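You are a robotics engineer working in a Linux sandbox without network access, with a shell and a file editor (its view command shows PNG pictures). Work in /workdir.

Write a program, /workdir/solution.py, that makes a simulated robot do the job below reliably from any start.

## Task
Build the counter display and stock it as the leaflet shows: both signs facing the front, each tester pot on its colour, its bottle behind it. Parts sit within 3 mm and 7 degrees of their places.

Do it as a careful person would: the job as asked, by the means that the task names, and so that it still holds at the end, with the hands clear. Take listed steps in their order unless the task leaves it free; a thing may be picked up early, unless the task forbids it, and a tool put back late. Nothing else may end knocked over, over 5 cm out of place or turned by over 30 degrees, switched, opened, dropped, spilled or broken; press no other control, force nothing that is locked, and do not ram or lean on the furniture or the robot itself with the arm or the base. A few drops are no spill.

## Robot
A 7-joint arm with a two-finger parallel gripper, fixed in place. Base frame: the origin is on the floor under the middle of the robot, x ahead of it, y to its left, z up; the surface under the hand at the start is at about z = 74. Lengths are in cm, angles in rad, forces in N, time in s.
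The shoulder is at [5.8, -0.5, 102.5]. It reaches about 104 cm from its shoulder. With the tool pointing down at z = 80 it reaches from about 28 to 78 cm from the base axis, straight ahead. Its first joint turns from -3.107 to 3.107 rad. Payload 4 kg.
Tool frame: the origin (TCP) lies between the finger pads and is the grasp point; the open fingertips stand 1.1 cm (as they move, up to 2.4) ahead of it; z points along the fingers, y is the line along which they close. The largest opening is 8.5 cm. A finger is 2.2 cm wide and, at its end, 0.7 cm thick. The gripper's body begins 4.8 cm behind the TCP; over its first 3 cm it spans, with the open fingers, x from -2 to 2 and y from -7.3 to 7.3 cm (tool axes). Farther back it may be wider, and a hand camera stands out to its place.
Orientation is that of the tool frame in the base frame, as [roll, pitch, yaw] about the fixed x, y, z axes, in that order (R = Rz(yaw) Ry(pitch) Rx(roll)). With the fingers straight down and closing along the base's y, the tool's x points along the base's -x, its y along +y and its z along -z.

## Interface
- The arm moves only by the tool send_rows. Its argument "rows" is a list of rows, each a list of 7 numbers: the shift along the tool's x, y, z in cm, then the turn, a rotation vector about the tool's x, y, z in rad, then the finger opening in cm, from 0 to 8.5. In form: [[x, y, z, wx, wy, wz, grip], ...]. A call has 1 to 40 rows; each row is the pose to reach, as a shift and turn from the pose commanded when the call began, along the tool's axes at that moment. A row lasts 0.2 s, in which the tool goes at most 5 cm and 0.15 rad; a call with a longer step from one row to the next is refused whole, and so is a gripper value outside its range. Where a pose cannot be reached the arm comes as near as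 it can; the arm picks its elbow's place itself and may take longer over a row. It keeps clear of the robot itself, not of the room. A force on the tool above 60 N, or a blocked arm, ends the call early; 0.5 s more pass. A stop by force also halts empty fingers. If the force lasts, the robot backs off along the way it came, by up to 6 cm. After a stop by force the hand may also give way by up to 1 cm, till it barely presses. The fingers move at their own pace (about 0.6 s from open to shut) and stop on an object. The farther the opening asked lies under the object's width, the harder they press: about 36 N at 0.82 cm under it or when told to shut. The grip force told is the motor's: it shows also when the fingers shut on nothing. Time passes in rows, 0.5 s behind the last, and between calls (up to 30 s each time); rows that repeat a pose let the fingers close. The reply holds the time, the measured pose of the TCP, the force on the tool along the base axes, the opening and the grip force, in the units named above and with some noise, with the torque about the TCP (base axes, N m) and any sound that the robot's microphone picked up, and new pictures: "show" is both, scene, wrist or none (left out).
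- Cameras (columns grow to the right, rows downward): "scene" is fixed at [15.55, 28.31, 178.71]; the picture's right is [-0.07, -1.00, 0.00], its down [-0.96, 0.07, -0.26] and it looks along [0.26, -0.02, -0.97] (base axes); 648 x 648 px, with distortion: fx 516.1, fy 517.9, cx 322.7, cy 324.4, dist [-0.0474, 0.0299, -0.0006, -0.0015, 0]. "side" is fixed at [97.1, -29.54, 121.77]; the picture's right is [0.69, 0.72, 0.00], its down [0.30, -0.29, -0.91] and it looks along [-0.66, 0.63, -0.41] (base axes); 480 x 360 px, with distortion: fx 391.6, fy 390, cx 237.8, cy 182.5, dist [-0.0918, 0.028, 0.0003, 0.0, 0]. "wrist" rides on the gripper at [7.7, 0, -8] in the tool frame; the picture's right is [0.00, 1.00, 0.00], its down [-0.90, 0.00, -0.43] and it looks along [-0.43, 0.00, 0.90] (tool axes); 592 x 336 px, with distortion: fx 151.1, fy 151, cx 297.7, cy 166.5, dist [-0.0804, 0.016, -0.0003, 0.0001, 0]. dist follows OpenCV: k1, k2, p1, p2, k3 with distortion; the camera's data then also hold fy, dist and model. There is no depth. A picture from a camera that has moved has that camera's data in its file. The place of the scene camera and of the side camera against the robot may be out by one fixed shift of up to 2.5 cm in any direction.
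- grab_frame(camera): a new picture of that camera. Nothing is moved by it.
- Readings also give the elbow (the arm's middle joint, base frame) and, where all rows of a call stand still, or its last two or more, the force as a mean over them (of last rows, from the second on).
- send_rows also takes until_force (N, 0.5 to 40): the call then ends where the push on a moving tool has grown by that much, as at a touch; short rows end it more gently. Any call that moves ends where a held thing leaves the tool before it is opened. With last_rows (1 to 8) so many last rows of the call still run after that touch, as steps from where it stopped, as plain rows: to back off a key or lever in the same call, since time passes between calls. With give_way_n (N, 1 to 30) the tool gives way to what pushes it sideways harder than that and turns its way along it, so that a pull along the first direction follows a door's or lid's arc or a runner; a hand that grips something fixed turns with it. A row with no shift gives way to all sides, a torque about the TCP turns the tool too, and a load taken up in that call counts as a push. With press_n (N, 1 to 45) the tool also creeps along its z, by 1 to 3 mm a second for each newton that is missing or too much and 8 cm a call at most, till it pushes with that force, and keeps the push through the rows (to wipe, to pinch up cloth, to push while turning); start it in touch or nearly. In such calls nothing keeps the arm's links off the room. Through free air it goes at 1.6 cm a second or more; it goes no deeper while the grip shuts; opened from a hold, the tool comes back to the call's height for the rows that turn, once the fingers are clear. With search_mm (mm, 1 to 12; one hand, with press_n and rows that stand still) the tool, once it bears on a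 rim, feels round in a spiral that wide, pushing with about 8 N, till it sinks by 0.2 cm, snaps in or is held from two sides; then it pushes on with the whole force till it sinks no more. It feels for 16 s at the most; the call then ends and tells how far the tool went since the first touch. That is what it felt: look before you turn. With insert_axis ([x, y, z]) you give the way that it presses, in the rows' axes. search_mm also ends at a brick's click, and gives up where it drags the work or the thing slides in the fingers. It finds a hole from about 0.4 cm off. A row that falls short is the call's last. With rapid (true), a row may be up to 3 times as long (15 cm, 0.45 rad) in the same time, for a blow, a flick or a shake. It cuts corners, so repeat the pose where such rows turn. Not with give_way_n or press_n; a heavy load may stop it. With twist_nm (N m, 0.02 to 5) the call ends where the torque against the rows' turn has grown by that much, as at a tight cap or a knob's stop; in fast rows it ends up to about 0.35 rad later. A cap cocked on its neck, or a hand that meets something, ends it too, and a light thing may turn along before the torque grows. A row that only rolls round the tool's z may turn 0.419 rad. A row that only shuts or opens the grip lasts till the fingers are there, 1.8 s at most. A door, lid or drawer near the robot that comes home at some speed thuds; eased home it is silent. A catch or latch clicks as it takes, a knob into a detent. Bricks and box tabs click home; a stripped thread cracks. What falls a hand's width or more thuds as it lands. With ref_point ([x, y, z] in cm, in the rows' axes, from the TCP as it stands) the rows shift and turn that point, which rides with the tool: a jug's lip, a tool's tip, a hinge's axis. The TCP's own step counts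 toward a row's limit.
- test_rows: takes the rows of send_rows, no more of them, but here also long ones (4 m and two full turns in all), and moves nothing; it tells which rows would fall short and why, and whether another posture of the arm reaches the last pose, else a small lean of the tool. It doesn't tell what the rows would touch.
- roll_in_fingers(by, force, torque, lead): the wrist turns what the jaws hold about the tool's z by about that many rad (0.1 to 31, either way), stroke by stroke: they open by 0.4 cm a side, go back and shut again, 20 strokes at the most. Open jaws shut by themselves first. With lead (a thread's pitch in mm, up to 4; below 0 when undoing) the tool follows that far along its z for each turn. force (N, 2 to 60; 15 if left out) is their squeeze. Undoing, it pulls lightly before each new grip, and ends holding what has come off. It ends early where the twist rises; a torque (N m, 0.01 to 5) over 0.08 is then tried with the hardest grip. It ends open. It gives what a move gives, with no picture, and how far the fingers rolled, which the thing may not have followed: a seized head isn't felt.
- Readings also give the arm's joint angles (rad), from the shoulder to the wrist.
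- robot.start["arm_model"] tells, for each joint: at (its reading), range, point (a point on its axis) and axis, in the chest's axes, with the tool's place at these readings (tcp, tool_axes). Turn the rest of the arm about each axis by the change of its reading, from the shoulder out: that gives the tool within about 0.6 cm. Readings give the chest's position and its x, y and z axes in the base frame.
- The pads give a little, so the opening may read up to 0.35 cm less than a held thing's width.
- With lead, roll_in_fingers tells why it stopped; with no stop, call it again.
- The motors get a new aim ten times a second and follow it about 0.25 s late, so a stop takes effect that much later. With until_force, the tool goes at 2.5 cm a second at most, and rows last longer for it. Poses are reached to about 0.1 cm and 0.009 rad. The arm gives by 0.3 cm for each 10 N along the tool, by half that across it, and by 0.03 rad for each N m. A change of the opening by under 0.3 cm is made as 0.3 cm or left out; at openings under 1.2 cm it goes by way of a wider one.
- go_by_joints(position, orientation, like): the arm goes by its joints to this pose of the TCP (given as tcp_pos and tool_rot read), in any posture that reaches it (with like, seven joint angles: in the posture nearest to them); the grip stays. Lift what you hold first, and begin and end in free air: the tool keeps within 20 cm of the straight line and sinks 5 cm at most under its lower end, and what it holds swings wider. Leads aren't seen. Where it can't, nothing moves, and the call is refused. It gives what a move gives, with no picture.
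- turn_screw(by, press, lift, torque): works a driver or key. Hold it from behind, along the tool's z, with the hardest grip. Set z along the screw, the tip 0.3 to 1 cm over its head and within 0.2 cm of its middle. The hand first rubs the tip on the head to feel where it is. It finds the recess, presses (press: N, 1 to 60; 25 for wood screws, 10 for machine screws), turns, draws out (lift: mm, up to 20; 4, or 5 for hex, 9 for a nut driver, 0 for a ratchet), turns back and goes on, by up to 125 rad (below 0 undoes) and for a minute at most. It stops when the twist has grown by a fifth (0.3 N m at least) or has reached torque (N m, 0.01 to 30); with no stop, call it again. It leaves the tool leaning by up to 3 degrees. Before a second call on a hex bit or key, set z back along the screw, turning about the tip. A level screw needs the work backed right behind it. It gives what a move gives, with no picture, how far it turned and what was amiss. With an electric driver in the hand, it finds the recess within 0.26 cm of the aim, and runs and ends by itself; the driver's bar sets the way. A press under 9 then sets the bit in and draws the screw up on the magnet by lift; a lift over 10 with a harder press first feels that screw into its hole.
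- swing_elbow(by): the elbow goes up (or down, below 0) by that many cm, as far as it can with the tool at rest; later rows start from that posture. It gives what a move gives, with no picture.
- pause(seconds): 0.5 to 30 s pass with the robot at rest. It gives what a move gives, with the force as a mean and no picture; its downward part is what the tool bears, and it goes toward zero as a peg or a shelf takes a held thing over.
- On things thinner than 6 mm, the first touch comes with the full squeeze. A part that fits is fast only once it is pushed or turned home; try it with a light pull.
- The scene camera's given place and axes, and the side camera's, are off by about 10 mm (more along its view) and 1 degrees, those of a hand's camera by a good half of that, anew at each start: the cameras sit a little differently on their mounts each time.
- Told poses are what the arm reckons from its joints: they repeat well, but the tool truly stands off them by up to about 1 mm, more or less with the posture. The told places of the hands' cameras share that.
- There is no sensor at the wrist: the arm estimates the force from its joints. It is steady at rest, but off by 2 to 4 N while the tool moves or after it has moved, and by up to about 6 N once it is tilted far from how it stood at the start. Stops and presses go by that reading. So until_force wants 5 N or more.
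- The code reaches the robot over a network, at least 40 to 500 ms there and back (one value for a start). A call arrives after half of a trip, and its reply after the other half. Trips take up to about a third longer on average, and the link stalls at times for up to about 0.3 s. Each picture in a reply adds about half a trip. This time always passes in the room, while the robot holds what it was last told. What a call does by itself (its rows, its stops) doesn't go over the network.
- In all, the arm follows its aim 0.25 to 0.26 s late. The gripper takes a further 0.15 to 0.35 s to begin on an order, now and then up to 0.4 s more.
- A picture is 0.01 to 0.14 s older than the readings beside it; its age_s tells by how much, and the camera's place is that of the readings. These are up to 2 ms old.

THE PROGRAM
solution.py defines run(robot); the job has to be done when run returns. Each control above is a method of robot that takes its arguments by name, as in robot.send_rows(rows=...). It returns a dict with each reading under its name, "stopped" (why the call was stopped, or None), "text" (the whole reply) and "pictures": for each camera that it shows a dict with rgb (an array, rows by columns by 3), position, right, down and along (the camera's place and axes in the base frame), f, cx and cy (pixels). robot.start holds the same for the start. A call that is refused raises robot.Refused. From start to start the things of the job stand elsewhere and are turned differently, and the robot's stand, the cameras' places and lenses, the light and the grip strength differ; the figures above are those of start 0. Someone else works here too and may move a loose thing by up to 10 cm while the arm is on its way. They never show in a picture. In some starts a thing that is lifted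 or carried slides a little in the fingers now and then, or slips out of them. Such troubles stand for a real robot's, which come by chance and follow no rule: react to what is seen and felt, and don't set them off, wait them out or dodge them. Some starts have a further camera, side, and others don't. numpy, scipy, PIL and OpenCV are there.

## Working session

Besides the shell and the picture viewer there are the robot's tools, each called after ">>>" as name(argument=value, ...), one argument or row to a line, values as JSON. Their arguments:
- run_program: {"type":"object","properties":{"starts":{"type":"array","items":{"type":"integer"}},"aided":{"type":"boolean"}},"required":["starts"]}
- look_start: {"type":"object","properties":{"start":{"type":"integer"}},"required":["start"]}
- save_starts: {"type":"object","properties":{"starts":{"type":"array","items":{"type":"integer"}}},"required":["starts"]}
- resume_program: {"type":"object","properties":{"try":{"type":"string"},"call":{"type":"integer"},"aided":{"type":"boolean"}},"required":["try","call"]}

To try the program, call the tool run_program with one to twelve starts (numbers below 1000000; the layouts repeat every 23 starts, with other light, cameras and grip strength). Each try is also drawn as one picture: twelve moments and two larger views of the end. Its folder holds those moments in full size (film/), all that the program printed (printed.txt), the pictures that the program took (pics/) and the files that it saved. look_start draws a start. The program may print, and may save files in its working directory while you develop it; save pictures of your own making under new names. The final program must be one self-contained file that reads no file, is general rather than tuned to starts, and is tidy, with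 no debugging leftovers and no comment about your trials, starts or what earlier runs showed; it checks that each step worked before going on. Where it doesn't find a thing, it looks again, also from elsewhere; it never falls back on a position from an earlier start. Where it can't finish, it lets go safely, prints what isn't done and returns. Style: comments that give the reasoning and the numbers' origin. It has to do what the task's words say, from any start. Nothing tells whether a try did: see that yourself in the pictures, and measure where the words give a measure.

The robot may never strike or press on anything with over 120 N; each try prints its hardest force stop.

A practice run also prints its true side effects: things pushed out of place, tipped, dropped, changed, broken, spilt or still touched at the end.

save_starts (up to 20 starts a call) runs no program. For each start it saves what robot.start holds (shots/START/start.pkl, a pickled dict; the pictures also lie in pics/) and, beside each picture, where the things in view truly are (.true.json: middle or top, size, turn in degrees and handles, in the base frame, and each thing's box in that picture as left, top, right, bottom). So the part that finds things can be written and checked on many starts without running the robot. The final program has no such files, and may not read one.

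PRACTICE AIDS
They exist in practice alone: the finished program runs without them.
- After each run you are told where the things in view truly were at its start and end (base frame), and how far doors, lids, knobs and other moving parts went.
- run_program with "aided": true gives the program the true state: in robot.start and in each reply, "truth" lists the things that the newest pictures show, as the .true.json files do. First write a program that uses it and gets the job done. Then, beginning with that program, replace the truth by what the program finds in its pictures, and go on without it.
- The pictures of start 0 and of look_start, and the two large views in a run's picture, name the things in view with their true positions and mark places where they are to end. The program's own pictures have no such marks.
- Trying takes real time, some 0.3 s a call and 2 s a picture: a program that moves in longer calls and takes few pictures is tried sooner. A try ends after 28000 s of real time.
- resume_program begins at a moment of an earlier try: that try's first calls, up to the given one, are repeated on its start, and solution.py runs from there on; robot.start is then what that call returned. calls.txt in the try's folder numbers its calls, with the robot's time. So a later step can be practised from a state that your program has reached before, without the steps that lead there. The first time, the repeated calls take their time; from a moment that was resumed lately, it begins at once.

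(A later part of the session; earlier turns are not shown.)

```bash
cd /workdir; ls; ls dev; wc -l dev/p*.py; cat dev/build.sh; cat dev/x_sign.py
```

```text
__pycache__
dev
pics
runs
shots
solution.py
start0
ba0.pkl
ba0.py
ba1.py
build.sh
cal.pkl
ed.py
explore0.pkl
final_021.py
lg.sh
lib0.py
old_p1.txt
old_p2.txt
old_p4.txt
old_p5.txt
p0_debug.py
p0_head.py
p1_geom.py
p2_vision.py
p3_arm.py
p4_bench.py
p5_job.py
seg.sh
sets.pkl
sol_013.py
t_bench.py
t_cal.py
t_common.py
t_det.py
t_ex0.py
t_g.py
t_geo.py
t_go.py
t_h2.py
t_hand.py
t_hd.py
t_hold.py
t_leaf.py
t_leaf2.py
t_leaf3.py
t_moved.py
t_ov.py
t_over.py
t_pics.py
t_plan.py
t_plan2.py
t_plan3.py
t_r2.py
t_r3.py
t_resc.py
t_run.py
t_seat.py
t_seat2.py
t_sets.py
t_side.py
t_sign.py
t_slide.py
t_spot.py
t_surv.py
t_top.py
t_tr.py
t_x.py
v0.py
v21_p1_geom.txt
v21_p2_vision.txt
v21_p3_arm.txt
v21_p4_bench.txt
v21_p5_job.txt
v23_p1_geom.txt
v23_p2_vision.txt
v23_p3_arm.txt
v23_p4_bench.txt
v23_p5_job.txt
x_askew.py
x_drop.py
x_limit.py
x_sign.py
    43 dev/p0_debug.py
     9 dev/p0_head.py
   277 dev/p1_geom.py
   266 dev/p2_vision.py
   146 dev/p3_arm.py
   427 dev/p4_bench.py
   690 dev/p5_job.py
  1858 total
#!/bin/bash
# build.sh        -> dev build (with logging);  build.sh final -> clean file
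cd /workdir/dev
if [ "$1" = final ]; then cat p0_head.py p1_geom.py p2_vision.py p3_arm.py p4_bench.py p5_job.py | grep -v '#D$' > ../solution.py
else cat p0_debug.py p1_geom.py p2_vision.py p3_arm.py p4_bench.py p5_job.py $1 > ../solution.py; fi
python3 -m py_compile ../solution.py && wc -l ../solution.py

# ---- practice hook: drop the sign in mid carry, again and again
ROUNDS, QUICK = 3, True
_follow, _init, _fit_in = Arm.follow, Job.__init__, Job.fit_in
def _init2(self, robot):
    _init(self, robot); self.arm.job = self; self.todrop = False
    self.rng = np.random.default_rng(int(abs(robot.start["pictures"]["scene"]["position"][0]) * 1000) + 1)
    if QUICK:
        self.steps = [s for s in self.steps if s[0] not in self.bottles + self.pots[:2]]
def _fit_in2(self, thing, host, seat):
    if thing is not self.sign: return _fit_in(self, thing, host, seat)
    if self.__dict__.get("done"): return "no more"
    for k in range(ROUNDS):
        if k:  # out of the groove and onto the spare spot
            note("===== again")
            views = [self.face(thing)]; plan = self.plan(thing, host.place @ seat, host) or self.plan_rescue(thing)
            self.take(thing, plan, views); self.put_aside()
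        self.todrop = True
        why = _fit_in(self, thing, host, seat)
        note("ROUND", k, why, off_truth(thing) if thing.place is not None else "")
        if why: break
    self.done = True
    return why
def _follow2(self, poses, grip=None, show="none", **options):
    job = self.job
    if job.todrop and job.held is job.sign and len(poses) > 8 and not options:
        job.todrop = False; k = int(job.rng.integers(1, min(len(poses) - 2, 33))); shut = self.grip
        rows = [[*untwist(inv(self.tool) @ p).tolist(), shut if i < k else 1.3] for i, p in enumerate((poses + poses[-1:] * 3)[:k + 4])]
        self.read(self.robot.send_rows(rows=rows))
        note("FORCED DROP", job.held.shape.name, k, len(poses), self.tool[:3, 3])
        _follow(self, [self.tool] * 5, shut)
        self.reply["stopped"] = "forced drop"
        return False
    return _follow(self, poses, grip, show, **options)
_build = Job.build
def _build2(self):
    return _build(self)
Arm.follow, Job.__init__, Job.fit_in, Job.build = _follow2, _init2, _fit_in2, _build2
```

```bash
cd /workdir/dev; cat p0_head.py; cat p5_job.py
```

```text
"""Builds the counter display and stocks it, in the leaflet's order: sides, step, header board, bottles, pots, sign.

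All is measured with the hand camera, by fitting the edges of the parts' models to its pictures. The camera is
first corrected on the base, since its told mount is off by ten times the play of the holes. Each part is then
measured from close by, taken, checked in the hand, lowered into its hole till it touches, and looked at in its
seat. What has slipped, fallen or been moved is looked for again and, if need be, stood up on a free spot first.

Lengths are in cm, angles in rad and forces in N; poses are in the robot's base frame unless a name says otherwise.
"""


# ---------------------------------------------------------------- the job

PINCH = 0.8  # from the fingertips to the point of the pads that is aimed at the part
SEATED = 0.22  # a part that stops this near its seat's height is in; with one end on the rim it is 0.4 cm higher

# width: between the fingers; opening: on the way in; loose: on the way out; low: height of the fingertips on
# the upright part; headings: of the tool on the part; turns: those that leave it as it was; depth: of its hole.
Handling = collections.namedtuple("Handling", "width opening loose low headings turns depth")
LEANS = (0, -0.15, 0.15, -0.3, 0.3, -0.42, 0.42, -0.55, 0.55)
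SPINS = [pose(yaw=k * np.pi / 12) for k in range(24)]
FLIPS = [pose((0, 0, SIDE.height * k), yaw, np.pi * k) for k in (0, 1) for yaw in (0, np.pi)]
HANDLING = {
    # By its edges: across its faces the hand would be too wide to pass the header board behind it.
    SIDE: Handling(5.4, 6.4, 6.1, 3.3, [0], FLIPS, 1.0),
    STEP: Handling(5.6, 7.0, 6.3, 0.25, [0, np.pi], [np.eye(4)], 1.0),
    # It tips once it leans by 2.3 degrees (0.25 cm of foot under 6.3 cm); barely open fingers allow it only 1.
    HEADER: Handling(0.5, 2.6, 0.85, 9.5, [0, np.pi], [np.eye(4)], 1.0),
    # The finger behind it has only 2 mm to spare to the middle pot.
    SIGN: Handling(0.4, 2.2, 0.85, 1.35, [0, np.pi], [np.eye(4)], 0.8),
    POT: Handling(3.4, 4.7, 4.1, 1.4, [0], SPINS, 0.8),
    # By its cap, which keeps the hand above the header board.
    BOTTLE: Handling(2.1, 3.8, 2.8, 5.3, [0], SPINS, 0.8),
}
# Caught at 45 degrees and set down at 45 degrees the other way, a lying part stands.
SLANTS = (0, -0.3, 0.3, -0.42, 0.42, -0.55, 0.55, -0.8, 0.8)

# start: the part's pose; grasp: the tool's pose in the part's frame; bite: how far the tips pass the pinch.
Plan = collections.namedtuple("Plan", "cost how start grasp bite goal", defaults=(None,) * 5)


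def cheapest(plans):
    return min(plans, key=lambda plan: plan.cost, default=Plan(np.inf))


def points_down(tool):
    """Whether the fingers are within 60 degrees of plumb, and close on a line within 29 degrees of level."""
    return tool[2, 2] < -0.5 and abs(tool[2, 1]) < 0.48


def pinching(width):
    """The tool's pose relative to the point that its pads hold."""
    return pose((0, 0, PINCH - tip_ahead(width)))


def grasp_on(shape, heading, lean):
    """The tool's pose in the part's frame. A leaning finger's corner, 1.1 cm aside, stays as high as a level tip."""
    how = HANDLING[shape]
    height = how.low + PINCH * np.cos(lean) + 1.1 * abs(np.sin(lean))
    return tool_pose(height * UP, heading, lean) @ pinching(how.width)


def catches(thing):
    """Ways to catch a fallen part: a frame in it whose y is the line of closing, and its width along that."""
    if thing.shape is SIGN:
        if is_flat(thing):  # by its long edges, aiming at the face that lies on top
            return [(pose((x, 0.2 * thing.place[2, 1], 1.45)) @ ON_FACE, 2.9) for x in (0, -2.5, 2.5)]
        # By its faces; in its groove the open fingers have room only between two pots.
        return [(pose((x, 0, 2)), 0.4) for x in ((0,) if is_on_end(thing) else (0, -PITCH / 2, PITCH / 2))]
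    # The last of each, from end to end, is for a part that has rolled up against something.
    return {SIDE: [(pose(3.25 * UP), 5.4), (pose(3.25 * UP) @ ON_FACE, 6.5)],
            POT: [(pose(1.8 * UP), 3.4), (pose(1.6 * UP) @ ON_FACE, 3.2)],
            BOTTLE: [(pose(3.4 * UP), 2.6), (pose(1.2 * UP), 2.6), (pose(6.2 * UP), 2.1),
                     (pose(3.6 * UP) @ ON_FACE, 7.2)]}.get(thing.shape, [])


def fingertips(tool, opening):
    """The corners of both fingers' ends, which are 2.2 cm wide and 0.7 cm thick."""
    corners = itertools.product((-1.1, 1.1), (0, 0.7), (-1, 1))
    return apply(tool, [(x, s * (opening / 2 + y), tip_ahead(opening)) for x, y, s in corners])


class Job(Bench):
    """The leaflet's steps, each with its checks and its ways back from trouble."""

    def __init__(self, robot):
        super().__init__(robot)
        base, step = self.base, self.step

        def row(things, host, xs, y):
            return [(t, host, pose((x, y, host.shape.height - HANDLING[t.shape].depth))) for t, x in zip(things, xs)]

        wells = PITCH * np.arange(-2, 3)
        # In the leaflet's order: the part, what it goes into, and its pose in that.
        self.steps = (row(self.sides, base, (-SLOT_X, SLOT_X), BASE_SLOT_Y)
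                      + [(step, base, pose((0, BASE_SLOT_Y, STEP_TOP - STEP.height)))]
                      + row([self.header], step, [0], STEP_GROOVE_Y) + row(self.bottles, step, wells, STEP_WELL_Y)
                      + row(self.pots, base, wells, BASE_WELL_Y) + row([self.sign], base, [0], BASE_GROOVE_Y))
        self.seats = {thing: seat for thing, _, seat in self.steps}
        self.taken = self.gripped = None

    # ------------------------------------------------------------ choosing a grasp

    def cost(self, tool, opening, thing, seen, lift):
        """What speaks against this pose of the hand at the thing: little room, a poor view of `seen`, a wound wrist."""
        arm = self.arm
        winding = abs(arm.winding(tool))
        if not (points_down(tool) and winding <= 2.9 and arm.reaches(tool) and arm.reaches(backed(tool, lift))):
            return np.inf
        gaps = np.array([self.clearance([backed(tool, length)], opening, thing) for length in (0, 1.5, 4, 8)])
        if gaps.min() < 0.05:
            return np.inf
        hidden = 0
        if seen:
            view = arm.view_from(backed(tool, 0 if seen is thing else 3), opening)
            points = apply(seen.place, seen.shape.edges(apply(inv(seen.place), view.camera[:3, 3]))[0])
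            points = points[norm((points - tool[:3, 3])[:, :2], axis=1) < 9]
            hidden = 1 - view.sees(points, self.others(seen, thing)).sum() / max(len(points), 1)
        return np.mean(0.5 / gaps) + 2 * hidden + max(winding - 2.3, 0) + 3 * abs(tool[2, 1])

    def approach(self, thing, how, start, tool):
        """A plan for taking the part at this pose of the tool, drawn back till the tips clear what lies under them."""
        floor = apply(start, thing.shape.skin)[:, 2].min()
        bite = PINCH * -tool[2, 2] + 1.1 * abs(tool[2, 0])
        while points_down(tool) and bite > 0.1:
            tips = np.vstack([fingertips(tool, opening) for opening in (how.width, how.opening)])
            if tips[:, 2].min() > floor + 0.1 - 3 * abs(tool[2, 1]) and self.gap(tips, thing) > 0.1:
                cost = self.cost(tool, how.opening, thing, thing, self.over(thing, tool, how.width) + 1)
                return Plan(cost, how, start, inv(start) @ tool, bite)
            tool, bite = backed(tool, 0.05), bite - 0.05
        return Plan(np.inf)

    def aim(self, plan, thing, goals, host=None):
        """The plan with the goal that suits its grasp best. Each goal comes with a cost of its own."""
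        best = Plan(np.inf)
        for extra, goal in goals:
            if plan.cost + extra < best.cost:
                cost = plan.cost + extra + self.cost(goal @ plan.grasp, plan.how.loose, thing, host, 4)
                best = cheapest([best, plan._replace(cost=cost, goal=goal)])
        return best

    def turned(self, thing, goal):
        return [(0, goal @ turn) for turn in HANDLING[thing.shape].turns]

    def plan(self, thing, goal, host):
        """The best way to carry a part that stands about upright into its seat, or None."""
        how, best = HANDLING[thing.shape], Plan(np.inf)
        starts = [thing.place @ turn for turn in how.turns if tilt_of(thing.place @ turn) < 0.6]
        for lean, heading in itertools.product(LEANS, how.headings):
            if abs(lean) + 0.4 < best.cost:
                grasp = grasp_on(thing.shape, heading, lean)
                take = cheapest(self.approach(thing, how, start, start @ grasp) for start in starts)
                take = take._replace(cost=take.cost + abs(lean))
                if take.cost < best.cost:
                    best = cheapest([best, self.aim(take, thing, self.turned(thing, goal), host)])
        if best.cost < np.inf:  #D
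            note("plan", thing.shape.name, best.cost, "lean", angles_of(best.grasp)[1], "wind", self.arm.winding(best.start @ best.grasp), self.arm.winding(best.goal @ best.grasp))  #D
        return best if best.cost < np.inf else None

    def spares(self, thing):
        """Poses on flat, free spots: where the step lay in its tray or, till that is taken, on the base."""
        if self.step.home is None:
            return [self.base.place @ pose((0, 3.3, BASE.height)) @ spin for spin in SPINS[::2]]
        spots = [pose((x, 0, 0)) for x in (0, -8, 8)]
        free = [spot for spot in spots if self.gap(apply(self.strip @ spot, 2 * around(8) + 3 * UP), thing) > 2.5]
        # The tray's floor is flat for at least 0.7 cm around the step's place.
        return [self.strip @ spot @ spin for spot in free for spin in SPINS[::2]
                if (abs(apply(spot @ spin, thing.shape.skin)[:, :2]) < STEP.half[:2] + 0.7).all()]

    def stages(self, thing):
        """Goals on the spare spots: upright or, at the cost of more moves, lying; best so that it can be stood up.

        A flat sign is caught by its long edges, and one finger would end up under its foot. So it is first stood
        on end in a holder. From there it is taken by its faces and put on a corner, to be swung down onto its foot.
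        """
        shape, spots = thing.shape, self.spares(thing)
        goals = [(0, place) for place in (self.on_end() if is_flat(thing) else spots)]
        if shape is SIGN and not is_flat(thing):
            return goals + [(abs(tilt), spot @ resting(shape, pose(pitch=tilt), 0))
                            for spot in spots for tilt in (-0.7, 0.7, -1.0, 1.0, -1.3, 1.3)]
        opening = HANDLING[shape].opening
        for spot in spots:
            # The next grasp has to lean far toward the end that is to go up: along the spot's x.
            extra = 3 + sum(min(2.5, *(self.cost(spot @ tool_pose(3 * UP, 0, lean) @ spin, opening, thing, None, 3)
                                       for spin in SPINS[::12])) for lean in (0.6, 0.8))
            turns = (ON_FACE, inv(ON_FACE)) if shape is SIGN else (ON_SIDE, ON_SIDE @ pose(yaw=np.pi))
            goals += [(extra, spot @ resting(shape, turn, 0)) for turn in turns]
        return goals

    def plan_rescue(self, thing):
        """The best way to carry a fallen or hemmed-in part to the spare spot, or None."""
        place, takes = thing.place, []
        if is_flat(thing) and abs(place[2, 2]) < 0.2:  # its bloom widens it, which the fit takes for a slight roll
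            starts = [place @ pose(1.45 * UP, roll=np.arctan(place[2, 2] / place[2, 1])) @ pose(-1.45 * UP)]
        elif not thing.shape.is_round:
            starts = [place @ turn for turn in HANDLING[thing.shape].turns[::2]]
        elif abs(place[2, 2]) > 0.95:
            starts = [place @ turn for turn in SPINS[:12:2]]
        else:  # spun so that its y is level
            starts = [place @ pose(yaw=np.arctan2(place[2, 1], place[2, 0]))]
        for start, (frame, width), side, lean in itertools.product(starts, catches(thing), (1, -1), SLANTS):
            how = HANDLING[thing.shape]._replace(width=width, opening=width + 1.2, loose=width + 0.7)
            x, y, z = side * (start @ frame)[:3, 1]
            tool = tool_pose((start @ frame)[:3, 3], np.arctan2(x, -y), 0, -np.arcsin(np.clip(z, -1, 1)))
            take = self.approach(thing, how, start, tool @ pose(pitch=lean) @ pinching(width))
            if take.cost < np.inf:
                takes.append(take._replace(cost=take.cost + abs(lean) + 2 * max(0.6 - take.bite, 0)))
        best, goals = Plan(np.inf), self.stages(thing)
        for take in sorted(takes, key=lambda plan: plan.cost):
            worthwhile = [(extra, goal) for extra, goal in goals if take.cost + extra + 0.3 < best.cost]
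            best = cheapest([best, self.aim(take, thing, worthwhile)])
        if best.cost < np.inf:  #D
            note("STAGE", thing.shape.name, best.cost, "takes", len(takes), "w", best.how.width, "bite", best.bite, "lean", angles_of(best.start @ best.grasp)[1:], angles_of(best.goal @ best.grasp)[1], "tilt", np.degrees(tilt_of(best.start)), np.degrees(tilt_of(best.goal)))  #D
        return best if best.cost < np.inf else None

    # ------------------------------------------------------------ taking

    def fetch(self, thing, host, seat):
        """Takes the part; if no grasp suits, it or the base is first put handier. Gives the seat, turned to suit."""
        staged = False
        for _ in range(7):
            views = [self.face(thing)] if thing.shape in SIGNS and not is_flat(thing) else []
            plan = self.plan(thing, host.place @ seat, host)
            if plan:
                self.take(thing, plan, views)
                return inv(host.place) @ plan.goal
            plan = catches(thing) and not staged and self.plan_rescue(thing)
            if plan:
                self.take(thing, plan, views)
                self.set_down(plan.goal)
                self.withdraw(thing)
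                if not is_on_end(thing):  # it may have rolled or toppled
                    self.find(thing)
                staged = tilt_of(thing.place) < 0.1
            elif tilt_of(thing.place) > 0.1:
                if not (catches(thing) and self.drag(thing)):
                    break
            elif not self.draw_till(lambda: self.plan(thing, host.place @ seat, host), (2, 4, 7, 10)):
                break
        self.bumps = []
        raise Stuck("no grasp suits it")

    def drag(self, thing):
        """Draws a fallen part to where it has more room, under the shut fingertips. Tells whether they get at it."""
        arm, skin = self.arm, apply(thing.place, thing.shape.skin)
        obstacles = [*self.others(thing), *self.bumps, self.leaflet, self.basket]
        shift = max(3.5 * around(12), key=lambda shift: sum(min(3, *(t.distance(skin + k * shift).min()
                                                                     for t in obstacles)) for k in (0.2, 0.5, 1)))
        top = np.r_[thing.middle[:2], skin[norm((skin - thing.middle)[:, :2], axis=1) < 1.5, 2].max()]
< truncated lines 250-410 >
..._faces() else SEATED
        if not (self.holds() and -0.6 < self.height_over(place) < limit):
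            raise Trouble("it did not go in")

    def put(self, host, seat):
        thing, how = self.held, HANDLING[self.held.shape]
        seat = self.hover(host, seat)
        # The last look is from 1.6 cm over the rim, which leaves room for a part that has slid down in the fingers.
        near = self.holding_at(host.place @ seat, how.depth + 1.6)
        self.arm.move(near, pace=0.4, until_force=8, rest=3, show="wrist")
        view = self.view()
        self.check_hand(view)
        if not self.sees_host(host, view, NUDGED, 0.38):
            raise Trouble("the display is not where it was")
        self.insert(host.place @ seat, host.place @ pose((0, -0.6, 0)) @ seat)
        self.release(host.place @ seat)
        thing.host, thing.sunk = host, how.depth * (thing is not self.step)
        view = self.withdraw(thing)
        if not self.sees_host(host, view, least=0.5):  # a search may have dragged the display along
            self.find_base()
        if thing.shape in SIGNS:  # edge on, it would not show whether both ends are down
            view = self.look_at_face(thing)
        if self.check_seat(thing, host.place @ seat, [view]).support < 0.35:
            raise Trouble("it is not to be seen in its place")

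    def check_seat(self, thing, place, views):
        """The part's fit in its seat. A long part that rests with one end on the rim is noted as still to be put in."""
        shape, others = thing.shape, self.others(thing)
        # The tall header board is upright or leans against a wall of its groove.
        leans, sway = ((0, -0.065, 0.065), 0.02) if shape is HEADER else ((0,), 0.01)

        def fit_at(place, *slack):
            return best_fit(Fit(thing, place @ pose(roll=lean), views, slack, others=others) for lean in leans)

        fit = fit_at(place, 0.1, 0.1, 0.05, sway, 0.01, 0.01)
        note("SEAT", shape.name, fit.support, fit.expected, np.degrees(tilt_of(fit.place)), off_truth(thing, fit.place))  #D
        if shape in (STEP, *SIGNS) and not self.riders(thing):
            # It has then turned about the pads, which shifts its foot toward the high end.
            lift = HANDLING[shape].depth / 2
            turns = (-lift / shape.half[0], lift / shape.half[0])
            askew = best_fit(fit_at(place @ pose((-turn * shape.height, 0, lift), pitch=turn),
                                    0.4, 0.1, 0.05, sway, 0.005, 0.01) for turn in turns)
            note("ASKEW?", askew.support, untwist(inv(place) @ askew.place), off_truth(thing, askew.place))  #D
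            if askew.support > max(fit.support + 0.15, 0.55):
                fit, thing.host = askew, None
        if shape is HEADER or not thing.host:
            thing.place = fit.place
        return fit

    def release(self, place):
        """Eases the touch and opens the fingers just clear of the part."""
        self.arm.move(raised(self.arm.tool, 0.1))
        self.arm.stay(5, grip=self.taken.how.loose)
        self.held.place, self.held = place, None

    def withdraw(self, thing):
        length = self.over(thing, self.arm.tool, self.arm.width) + 2
        self.move(backed(self.arm.tool, length), pace=1.5, rest=3, show="wrist")
        return self.view()

    def set_down(self, place):
        self.go(raised(place, 4) @ inv(self.in_hand))
        self.check_hand(self.view())
        if is_on_end(Thing(self.held.shape, place)) and not self.by_faces():
            self.insert(place, place @ pose((0, 0.8, 0)))
        else:
            self.arm.move(raised(place, -1.5) @ inv(self.in_hand), pace=0.2, until_force=6)
        self.release(self.swing_down(place) if self.by_faces() and tilt_of(place) > 0.5 else place)

    def swing_down(self, place):
        """Leads a sign on an arc about the corner that it stands on, so that it turns between the pads till upright."""
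        arm, tilt = self.arm, np.arctan2(place[2, 0], place[2, 2])
        corner = place @ pose((-np.sign(tilt) * SIGN.half[0], 0, 0))
        places = [corner @ pose(pitch=k * tilt) @ inv(corner) @ place for k in np.linspace(0, 1, 12)]
        pinch = apply(inv(self.in_hand), (tip_ahead(arm.width) - PINCH) * UP)
        # 0.3 cm lower, the arm presses with 10 N, which keeps the corner from sliding.
        arc = [pose(apply(p, pinch) - apply(place, pinch) - 0.3 * UP) @ arm.tool for p in places]
        arm.move(*arc, pace=0.5, until_force=35)
        note("SWUNG", tilt, (arm.tool - arc[-1])[:3, 3], arm.reply["ft_force"], arm.width)  #D
        return places[-1]

    def put_aside(self):
        """Lets go of the held part on the spare spot or, if it would not stand there, where it came from."""
        thing = self.held
        plan = self.aim(self.taken, thing, self.stages(thing) if catches(thing) else [])
        self.set_down(thing.home if plan.goal is None else plan.goal)
        self.withdraw(thing)

    def settle(self):
        """Stands a part that has slid on the spare spot, where it rights itself, and grips it anew."""
        thing, grasp = self.held, self.taken.grasp
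        place = self.aim(self.taken, thing, [(0, spot) for spot in self.spares(thing)]).goal
        if place is not None:
            note("SETTLE")  #D
            self.set_down(place)
            views, along, slack = [self.view()], self.arm.tool[:3, 0] * [1, 1, 0], (0.5, 0.5, 0.03, 0.01, 0.01, 0.01)
            thing.place = best_fit(Fit(thing, pose(shift * along) @ place, views, slack, FROM_AFAR, self.others(thing))
                                   for shift in (-1, 0, 1)).place
            self.move(thing.place @ grasp, pace=0.3)
            self.grip(thing, self.taken)

    # ------------------------------------------------------------ the base

    def make_room(self):
        """Draws the base nearer if a seat that is still open is out of reach or too near the leaflet."""
        def suits(thing, host, seat):
            place = (self.base.place @ self.seats[host] if host is self.step else self.base.place) @ seat
            hand = hand_shape(HANDLING[thing.shape].opening).skin
            tools = (place @ grasp_on(thing.shape, heading, lean) for lean in LEANS[:3] for heading in (0, np.pi))
            return any(self.arm.reaches(raised(tool, 4)) and self.leaflet.distance(apply(tool, hand)).min() > 0.3
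                       for tool in tools)

        self.draw_till(lambda: all(suits(*step) for step in self.steps if step[0].host is None), np.arange(0, 14, 0.5))

    def draw_till(self, suits, lengths):
        """Draws the base by the first of these lengths at which it suits. Tells whether there is one."""
        place = self.base.place
        for length in lengths:
            self.relocate(self.base, pose(-length * self.away) @ place)
            enough = suits()
            self.relocate(self.base, place)
            if enough:
                if length:
                    self.draw_base(length + 0.25)
                return True
        return False

    def draw_base(self, length):
        """Draws the base toward the robot, along the trays, with the shut fingers in an empty well."""
        arm = self.arm
        note("DRAW", length)  #D
        wells = [apply(self.base.place, (k * PITCH, BASE_WELL_Y, BASE.height - 0.55)) for k in (0, -1, 1)]
        tools = [pose(well) @ spin @ tool_pose(tip_ahead(0) * UP, 0) for well in wells for spin in SPINS]
        costs = [self.cost(tool, 0, self.base, self.base, 5) + k // len(SPINS) for k, tool in enumerate(tools)]
        if min(costs) == np.inf:
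            return
        in_base = inv(self.base.place) @ tools[np.argmin(costs)]
        if not self.sees_host(self.base, self.look(raised(self.base.place @ in_base, 5))):
            self.find_base()
            raise Trouble("the base is not where it was")
        tool = self.base.place @ in_base
        self.move(raised(tool, 1.5))
        if arm.move(tool, pace=0.3, until_force=8):
            # The fingers have about 0.6 cm of play in the well.
            arm.move(pose(-(length + 0.6) * self.away) @ tool, pace=0.3, until_force=25)
            arm.move(pose(0.4 * self.away) @ arm.tool)
        self.move(raised(arm.tool, 5), pace=1.5)
        self.relocate(self.base, pose((arm.tool - tool)[:3, 3] * [1, 1, 0]) @ self.base.place)
        self.find_base()

    # ------------------------------------------------------------ step by step

    def is_seated(self, thing, host, seat):
        """A part in its hole cannot be a millimetre aside; one that is not stands 0.8 cm higher, or elsewhere."""
        off = inv(host.place @ seat) @ thing.place
        high_end = abs(off[2, 3]) + abs(off[2, 0]) * thing.shape.half[0]
        right_way_round = len(HANDLING[thing.shape].turns) > 1 or off[0, 0] > 0
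        return norm(off[:2, 3]) < 0.4 and high_end < 0.5 and tilt_of(off) < 0.1 and right_way_round

    def recover(self, thing):
        """Gets the hand free after trouble. A part that is not held any more has to be looked for."""
        arm = self.arm
        if self.holds():
            self.move(raised(arm.tool, 3), pace=1)
            return
        if self.held:
            place = arm.tool @ self.in_hand
            thing.place, self.held = raised(place, self.table - place[2, 3]), None
        elif arm.grip < arm.width - 0.2:
            arm.stay(5, grip=arm.width + 0.7)
        self.lose(thing)
        if arm.tool[2, 3] < self.table + 22:
            self.move(arm.within_reach(raised(arm.tool, 8)), pace=1.5)

    def fit_in(self, thing, host, seat):
        """Gets one part into its seat. Gives what kept it from that, or None."""
        trouble, turned, misses, self.bumps = None, None, 0, []
        for _ in range(12):
            try:
                if trouble:
                    self.recover(thing)
                if self.held and turned is None:  # it was on its way to the spare spot
                    self.put_aside()
                if self.held:
                    self.find_base()
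                    misses += 1
                    if misses % 2 == 0:
                        self.settle()
                else:
                    if thing.place is None:
                        self.find(thing)
                    if self.is_seated(thing, host, seat):
                        thing.host = host
                        return None
                    turned = None
                    self.make_room()
                    turned = self.fetch(thing, host, seat)
                self.put(host, turned)
                if thing.host:
                    return None
                trouble = None
            except Trouble as error:
                note("TROUBLE", thing.shape.name, str(error)[:70], self.arm.tool[:3, 3], off_truth(thing, self.arm.tool))  #D
                trouble, before = error, trouble
                if isinstance(trouble, Stuck) and isinstance(before, Stuck):
                    break
        self.let_go(thing)
        return trouble or "it stays on the rim with one end"

    def let_go(self, thing):
        """Gives a part up: it is set down if it is held, and stays an obstacle where it was last."""
        try:
            self.recover(thing)
            if self.held:
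                self.put_aside()
        except Trouble:
            if self.held:
                self.arm.move(raised(self.arm.tool, self.table - self.arm.tool[2, 3]), pace=0.3, until_force=6)
                self.release(self.arm.tool @ self.in_hand)
                self.arm.move(raised(self.arm.tool, 10), pace=1.5)
        if thing.place is None:
            thing.place = thing.last

    def inspect(self):
        """Looks the display over from its front. Gives the parts that are not to be seen in their seats."""
        front, middle = yaw_of(self.base.place) - np.pi / 2, apply(self.base.place, (0, 0, 6))
        views = [self.look_at(middle, front + turn, 0.35, 22) for turn in (-0.6, 0.6)]
        self.spot_base(views)
        amiss = []
        for thing, host, seat in self.steps:
            if thing.host:
                fit = self.check_seat(thing, host.place @ seat, views)
                bears = self.riders(thing) or thing in self.sides and self.step.host  # which proves that it is there
                if fit.expected > 40 and fit.support < 0.35 and not bears:
                    amiss.append(thing)
        return amiss

    def right_header(self):
        """Stands the header board up if it has tipped by the 4 degrees that its groove allows, which is 4 mm off."""
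        header, step, how = self.header, self.step, HANDLING[HEADER]
        grasps = [self.seats[header] @ grasp_on(HEADER, heading, lean) for lean in LEANS for heading in how.headings]
        grasp = min(grasps, key=lambda grasp: self.cost(step.place @ grasp, 3.4, header, None, 5) + 3 * grasp[2, 2])
        for _ in range(5):
            view = self.look(raised(step.place @ grasp, 5), 3.4)
            if not self.sees_host(step, view, least=0.5):
                self.find_base()
                continue
            self.check_seat(header, step.place @ self.seats[header], [view])
            if tilt_of(header.place) < 0.035:
                return
            note("RIGHT")  #D
            if self.arm.move(step.place @ grasp, pace=0.5, until_force=8):
                # In small stages, so that it is not flung over to the other side.
                for opening in (2.6, 1.9, 1.2, 0, how.loose):
                    self.arm.stay(4, grip=opening)
            self.move(raised(self.arm.tool, 5), pace=1, rest=10)
        print("Not done: the header board is in its groove, but may lean in it.")

    def build(self):
        """Does the steps in their order. Gives what could not be done."""
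        self.survey()
        undone = {}
        for _ in range(3):
            for thing, host, seat in self.steps:
                if not thing.host:
                    note("=====", thing.shape.name)  #D
                    needs = self.sides if thing is self.step else [self.step] if host is self.step else []
                    ready = all(t.host for t in needs)
                    undone[thing] = self.fit_in(thing, host, seat) if ready else "what it rests on is missing"
            for thing in self.inspect():
                self.lose(thing)
            if all(thing.host for thing in self.parts):
                break
        if self.header.host:
            self.right_header()
        return {thing: undone[thing] or "it has left its seat" for thing, _, _ in self.steps if not thing.host}


def run(robot):
    job = Job(robot)
    try:
        for thing, why in job.build().items():
            print(f"Not done: a {thing.shape.name} is not in its place; {why}.")
        job.look_over(job.arm.bearing(job.base.middle))
    except (Trouble, Halt) as trouble:
        if job.held:
            job.let_go(job.held)
        print(f"Not done: the display is not finished or not checked; {trouble}.")
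    finally:  #D
        dump(job)  #D
```

```bash
cd /workdir/dev; sed -n 240,405p p5_job.py
```

```text
        top = np.r_[thing.middle[:2], skin[norm((skin - thing.middle)[:, :2], axis=1) < 1.5, 2].max()]
        tools = [pose(top) @ spin @ tool_pose((0, 0, 0), 0, lean) @ pose(-tip_ahead(0) * UP)
                 for spin in SPINS for lean in LEANS[:5]]
        costs = [sum(self.cost(pose(k * shift + 0.4 * UP) @ tool, 0, thing, None, 4) for k in (0, 1))
                 + tilt_of(tool @ OVERTURNED) for tool in tools]
        note("DRAG", shift, min(costs))  #D
        if min(costs) == np.inf:
            return False
        tool = tools[np.argmin(costs)]
        self.go(raised(tool, 3), 0)
        arm.move(raised(tool, -1.5), pace=0.3, until_force=6)
        arm.move(pose(shift) @ arm.tool, pace=0.25, press_n=6, insert_axis=(-arm.tool[2, :3]).tolist())
        self.move(raised(arm.tool, 4), pace=1)
        thing.place = pose(shift) @ thing.place
        self.find(thing)
        return True

    def over(self, thing, tool, width):
        """How far the hand has to draw back for its tips to be level with the thing's top."""
        return apply(thing.place, thing.shape.skin)[:, 2].max() - fingertips(tool, width)[:, 2].min()

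    def take(self, thing, plan, views):
        arm, how, grasp = self.arm, plan.how, plan.grasp
        thing.place = plan.start
        over, slack = self.over(thing, thing.place @ grasp, how.width), self.slack_of(thing)
        # From above a bottle's height: what stands around may have been moved since it was last seen.
        hover = max(over + 3, self.table + 10.5 - (thing.place @ grasp)[2, 3])
        views.append(self.look(backed(thing.place @ grasp, hover), how.opening))
        if not self.refit(thing, views[-1:], slack):
            raise Trouble("it is not where it was")
        tool = thing.place @ grasp
        self.move(backed(tool, over + 1), rest=1)
        # Where there is little to hold, the tips feel for the floor: that is surer than its height as seen.
        if not arm.move(backed(tool, -0.8 * (plan.bite < 0.6)), pace=0.5, until_force=8, rest=3, show="wrist"):
            bump = Shape("bump", [Solid((0, 0, tip_ahead(how.opening) + 0.5), (2.2, 0.7, 1))])
            self.bumps += [Thing(bump, arm.tool @ pose((0, s * (how.opening / 2 + 0.35), 0))) for s in (-1, 1)]
            # The tips come forward as they shut.
            self.move(backed(arm.tool, tip_ahead(how.width) - tip_ahead(how.opening) + 0.06), rest=3, show="wrist")
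        views.append(self.view())
        short = (arm.tool - tool)[2, 3]
        note("bite", plan.bite, plan.bite - short)  #D
        if plan.bite - short < 0.05:
            raise Trouble("the fingers met something")
        if self.shows(views[-1], thing):  # if it is hidden, the width of the grip will tell
            if not (self.refit(thing, views[-1:], slack, 0.3) and self.refit(thing, views, slack, 0.4)):
                raise Trouble("it is not between the fingers")
        self.grip(thing, plan._replace(grasp=inv(thing.place) @ backed(thing.place @ grasp, short)))

    def grip(self, thing, plan):
        """Shuts the fingers on the thing, measures how it sits in them and lifts it."""
        arm, how, grasp = self.arm, plan.how, plan.grasp
        aside = apply(inv(arm.tool), (thing.place @ grasp)[:3, 3])[0]
        if abs(aside) > 0.3:
            arm.move(pose(aside * arm.tool[:3, 0] * [1, 1, 0]) @ arm.tool, pace=0.3, until_force=8)
        arm.stay(6, grip=how.width - 1)
        note("closed", arm.width, arm.reply["finger_force"])  #D
        if abs(arm.width - how.width) > 0.3:
            raise Trouble("the fingers missed it")
        # The pads centre and square it; only where it sits along them is left to measure.
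        off = untwist(inv(arm.tool) @ thing.place @ grasp)
        self.gripped = self.in_hand = twist(off * [1, 0, 1, 0, 1, 0]) @ inv(grasp)
        if thing.home is None:
            thing.home = arm.tool @ self.in_hand
        self.held, self.taken, self.bumps = thing, plan._replace(cost=0), []
        self.move(backed(arm.tool, 2.5), pace=0.7, rest=0)
        thing.sunk, thing.host = 0, None

    def holds(self):
        return self.held and self.arm.width > self.taken.how.width - 0.25

    def by_faces(self):
        """Whether a sign is held by its faces; no other grip is as narrow."""
        return self.taken.how.width < 1

    def check_hand(self, view):
        """Makes sure that the part is still held, and measures its foot's place if it has clearly moved in the grip.

        How far it has slid down hardly shows to a camera that looks along it, so that is left to touch.
        A sign that is held by its faces it sees edge on, which tells too little.
        """
        arm, thing = self.arm, self.held
        if not self.holds():
            raise Trouble("it slipped out")
        if self.by_faces():
            return
        thing.place, others = arm.tool @ self.gripped, self.others(thing)
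        pinch = arm.tool @ pose((tip_ahead(arm.width) - PINCH) * UP)
        unmoved = Fit(thing, thing.place, [view], FIXED, (1.5,), others)
        fit = best_fit(Fit(thing, raised(thing.place, -down), [view], SLID, others=others, frame=pinch)
                       for down in (0, 0.4, 0.8, 1.2))
        note("HAND", thing.shape.name, unmoved.support, fit.support, fit.expected, "foot", (fit.place - thing.place)[:3, 3], "r", untwist(inv(arm.tool) @ fit.place @ inv(self.gripped))[4], off_truth(thing), "w", arm.width)  #D
        _HANDS.append((view.number, thing.shape.name, thing.place, [(t.shape.name, t.place) for t in others]))  #D
        if fit.support > max(0.55, unmoved.support + 0.15):
            thing.place = raised(fit.place, (thing.place - fit.place)[2, 3])
        self.in_hand = inv(arm.tool) @ thing.place

    # ------------------------------------------------------------ putting

    def sees_host(self, host, view, slack=(0.5, 0.5, 0.05, 0.003, 0.003, 0.03), least=0.62):
        """Measures the display in this view. The step's edges are faint against the base, so either will do."""
        seen = self.refit(self.base, [view], slack, least)
        if host is self.base:
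            return seen
        if seen:  # the sides let the step sway along its length only; starting from there, errors do not add up
            seat = self.base.place @ self.seats[host]
            self.relocate(host, seat @ pose(((inv(seat) @ host.place)[0, 3], 0, 0)))
        return self.refit(host, [view], NUDGED if seen else slack, least - 0.07) or seen

    def holding_at(self, place, height=0.0):
        """The tool's pose at which the held part is that high over the place."""
        return raised(place, height) @ inv(self.in_hand)

    def height_over(self, place):
        return (self.arm.tool @ self.in_hand - place)[2, 3]

    def lower(self, place, start):
        """Lowers the part from that height over the place till it touches; gives its height then."""
        self.arm.move(self.holding_at(place, start), self.holding_at(place, -1), pace=0.15, until_force=6)
        if not self.holds():
            raise Trouble("it slipped out")
        return self.height_over(place)

    def hover(self, host, seat):
        """Brings the part over its seat, following the base if that was moved. Gives the seat, turned anew if so."""
        depth = HANDLING[self.held.shape].depth
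        for _ in range(3):
            view = self.look(self.holding_at(host.place @ seat, depth + 3.5))
            self.check_hand(view)
            if self.sees_host(host, view):
                return seat
            note("HOST MOVED")  #D
            before = self.base.place
            self.find_base()
            if norm((self.base.place - before)[:3, 3]) < 0.5:
                break
            plan = self.aim(self.taken, self.held, self.turned(self.held, host.place @ seat), host)
            if plan.cost == np.inf:
                self.put_aside()
                raise Trouble("the base was moved out of this grasp's reach")
            seat = inv(host.place) @ plan.goal
        self.go(self.holding_at(host.place @ seat, depth + 3.5))
        return seat

    def insert(self, place, aside):
        """Gets the part down to the bottom of its hole. `aside` is a place next to it, where it meets the rim."""
        arm, depth = self.arm, HANDLING[self.held.shape].depth
        # The holes have half a millimetre of play: most parts go straight in.
        height = self.lower(place, self.height_over(place))
        note("DOWN", height)  #D
        if height > SEATED:
            # It stands on the rim, or it has slid down in the fingers. A touch next to the hole tells which.
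            self.move(self.holding_at(place, height + depth + 0.3), pace=0.4, rest=0)
            slid = max(self.lower(aside, height + depth + 0.3) - depth, 0)
            self.move(raised(arm.tool, 0.5), pace=0.4, rest=0)
            place = raised(place, slid)
            height = self.lower(place, depth + 0.5)
            note("FELT", slid, height)  #D
        if SEATED < height < depth + 0.6:
            arm.stay(10, press_n=10, search_mm=4, insert_axis=(-arm.tool[2, :3]).tolist())
            note("SEARCHED", self.height_over(place), untwist(inv(place) @ arm.tool @ self.in_hand)[:2])  #D
        # A sign with one end down stands safely, and its offset shows better once it is let go.
        limit = 0.55 * depth if self.by_faces() else SEATED
        if not (self.holds() and -0.6 < self.height_over(place) < limit):
            raise Trouble("it did not go in")

    def put(self, host, seat):
```

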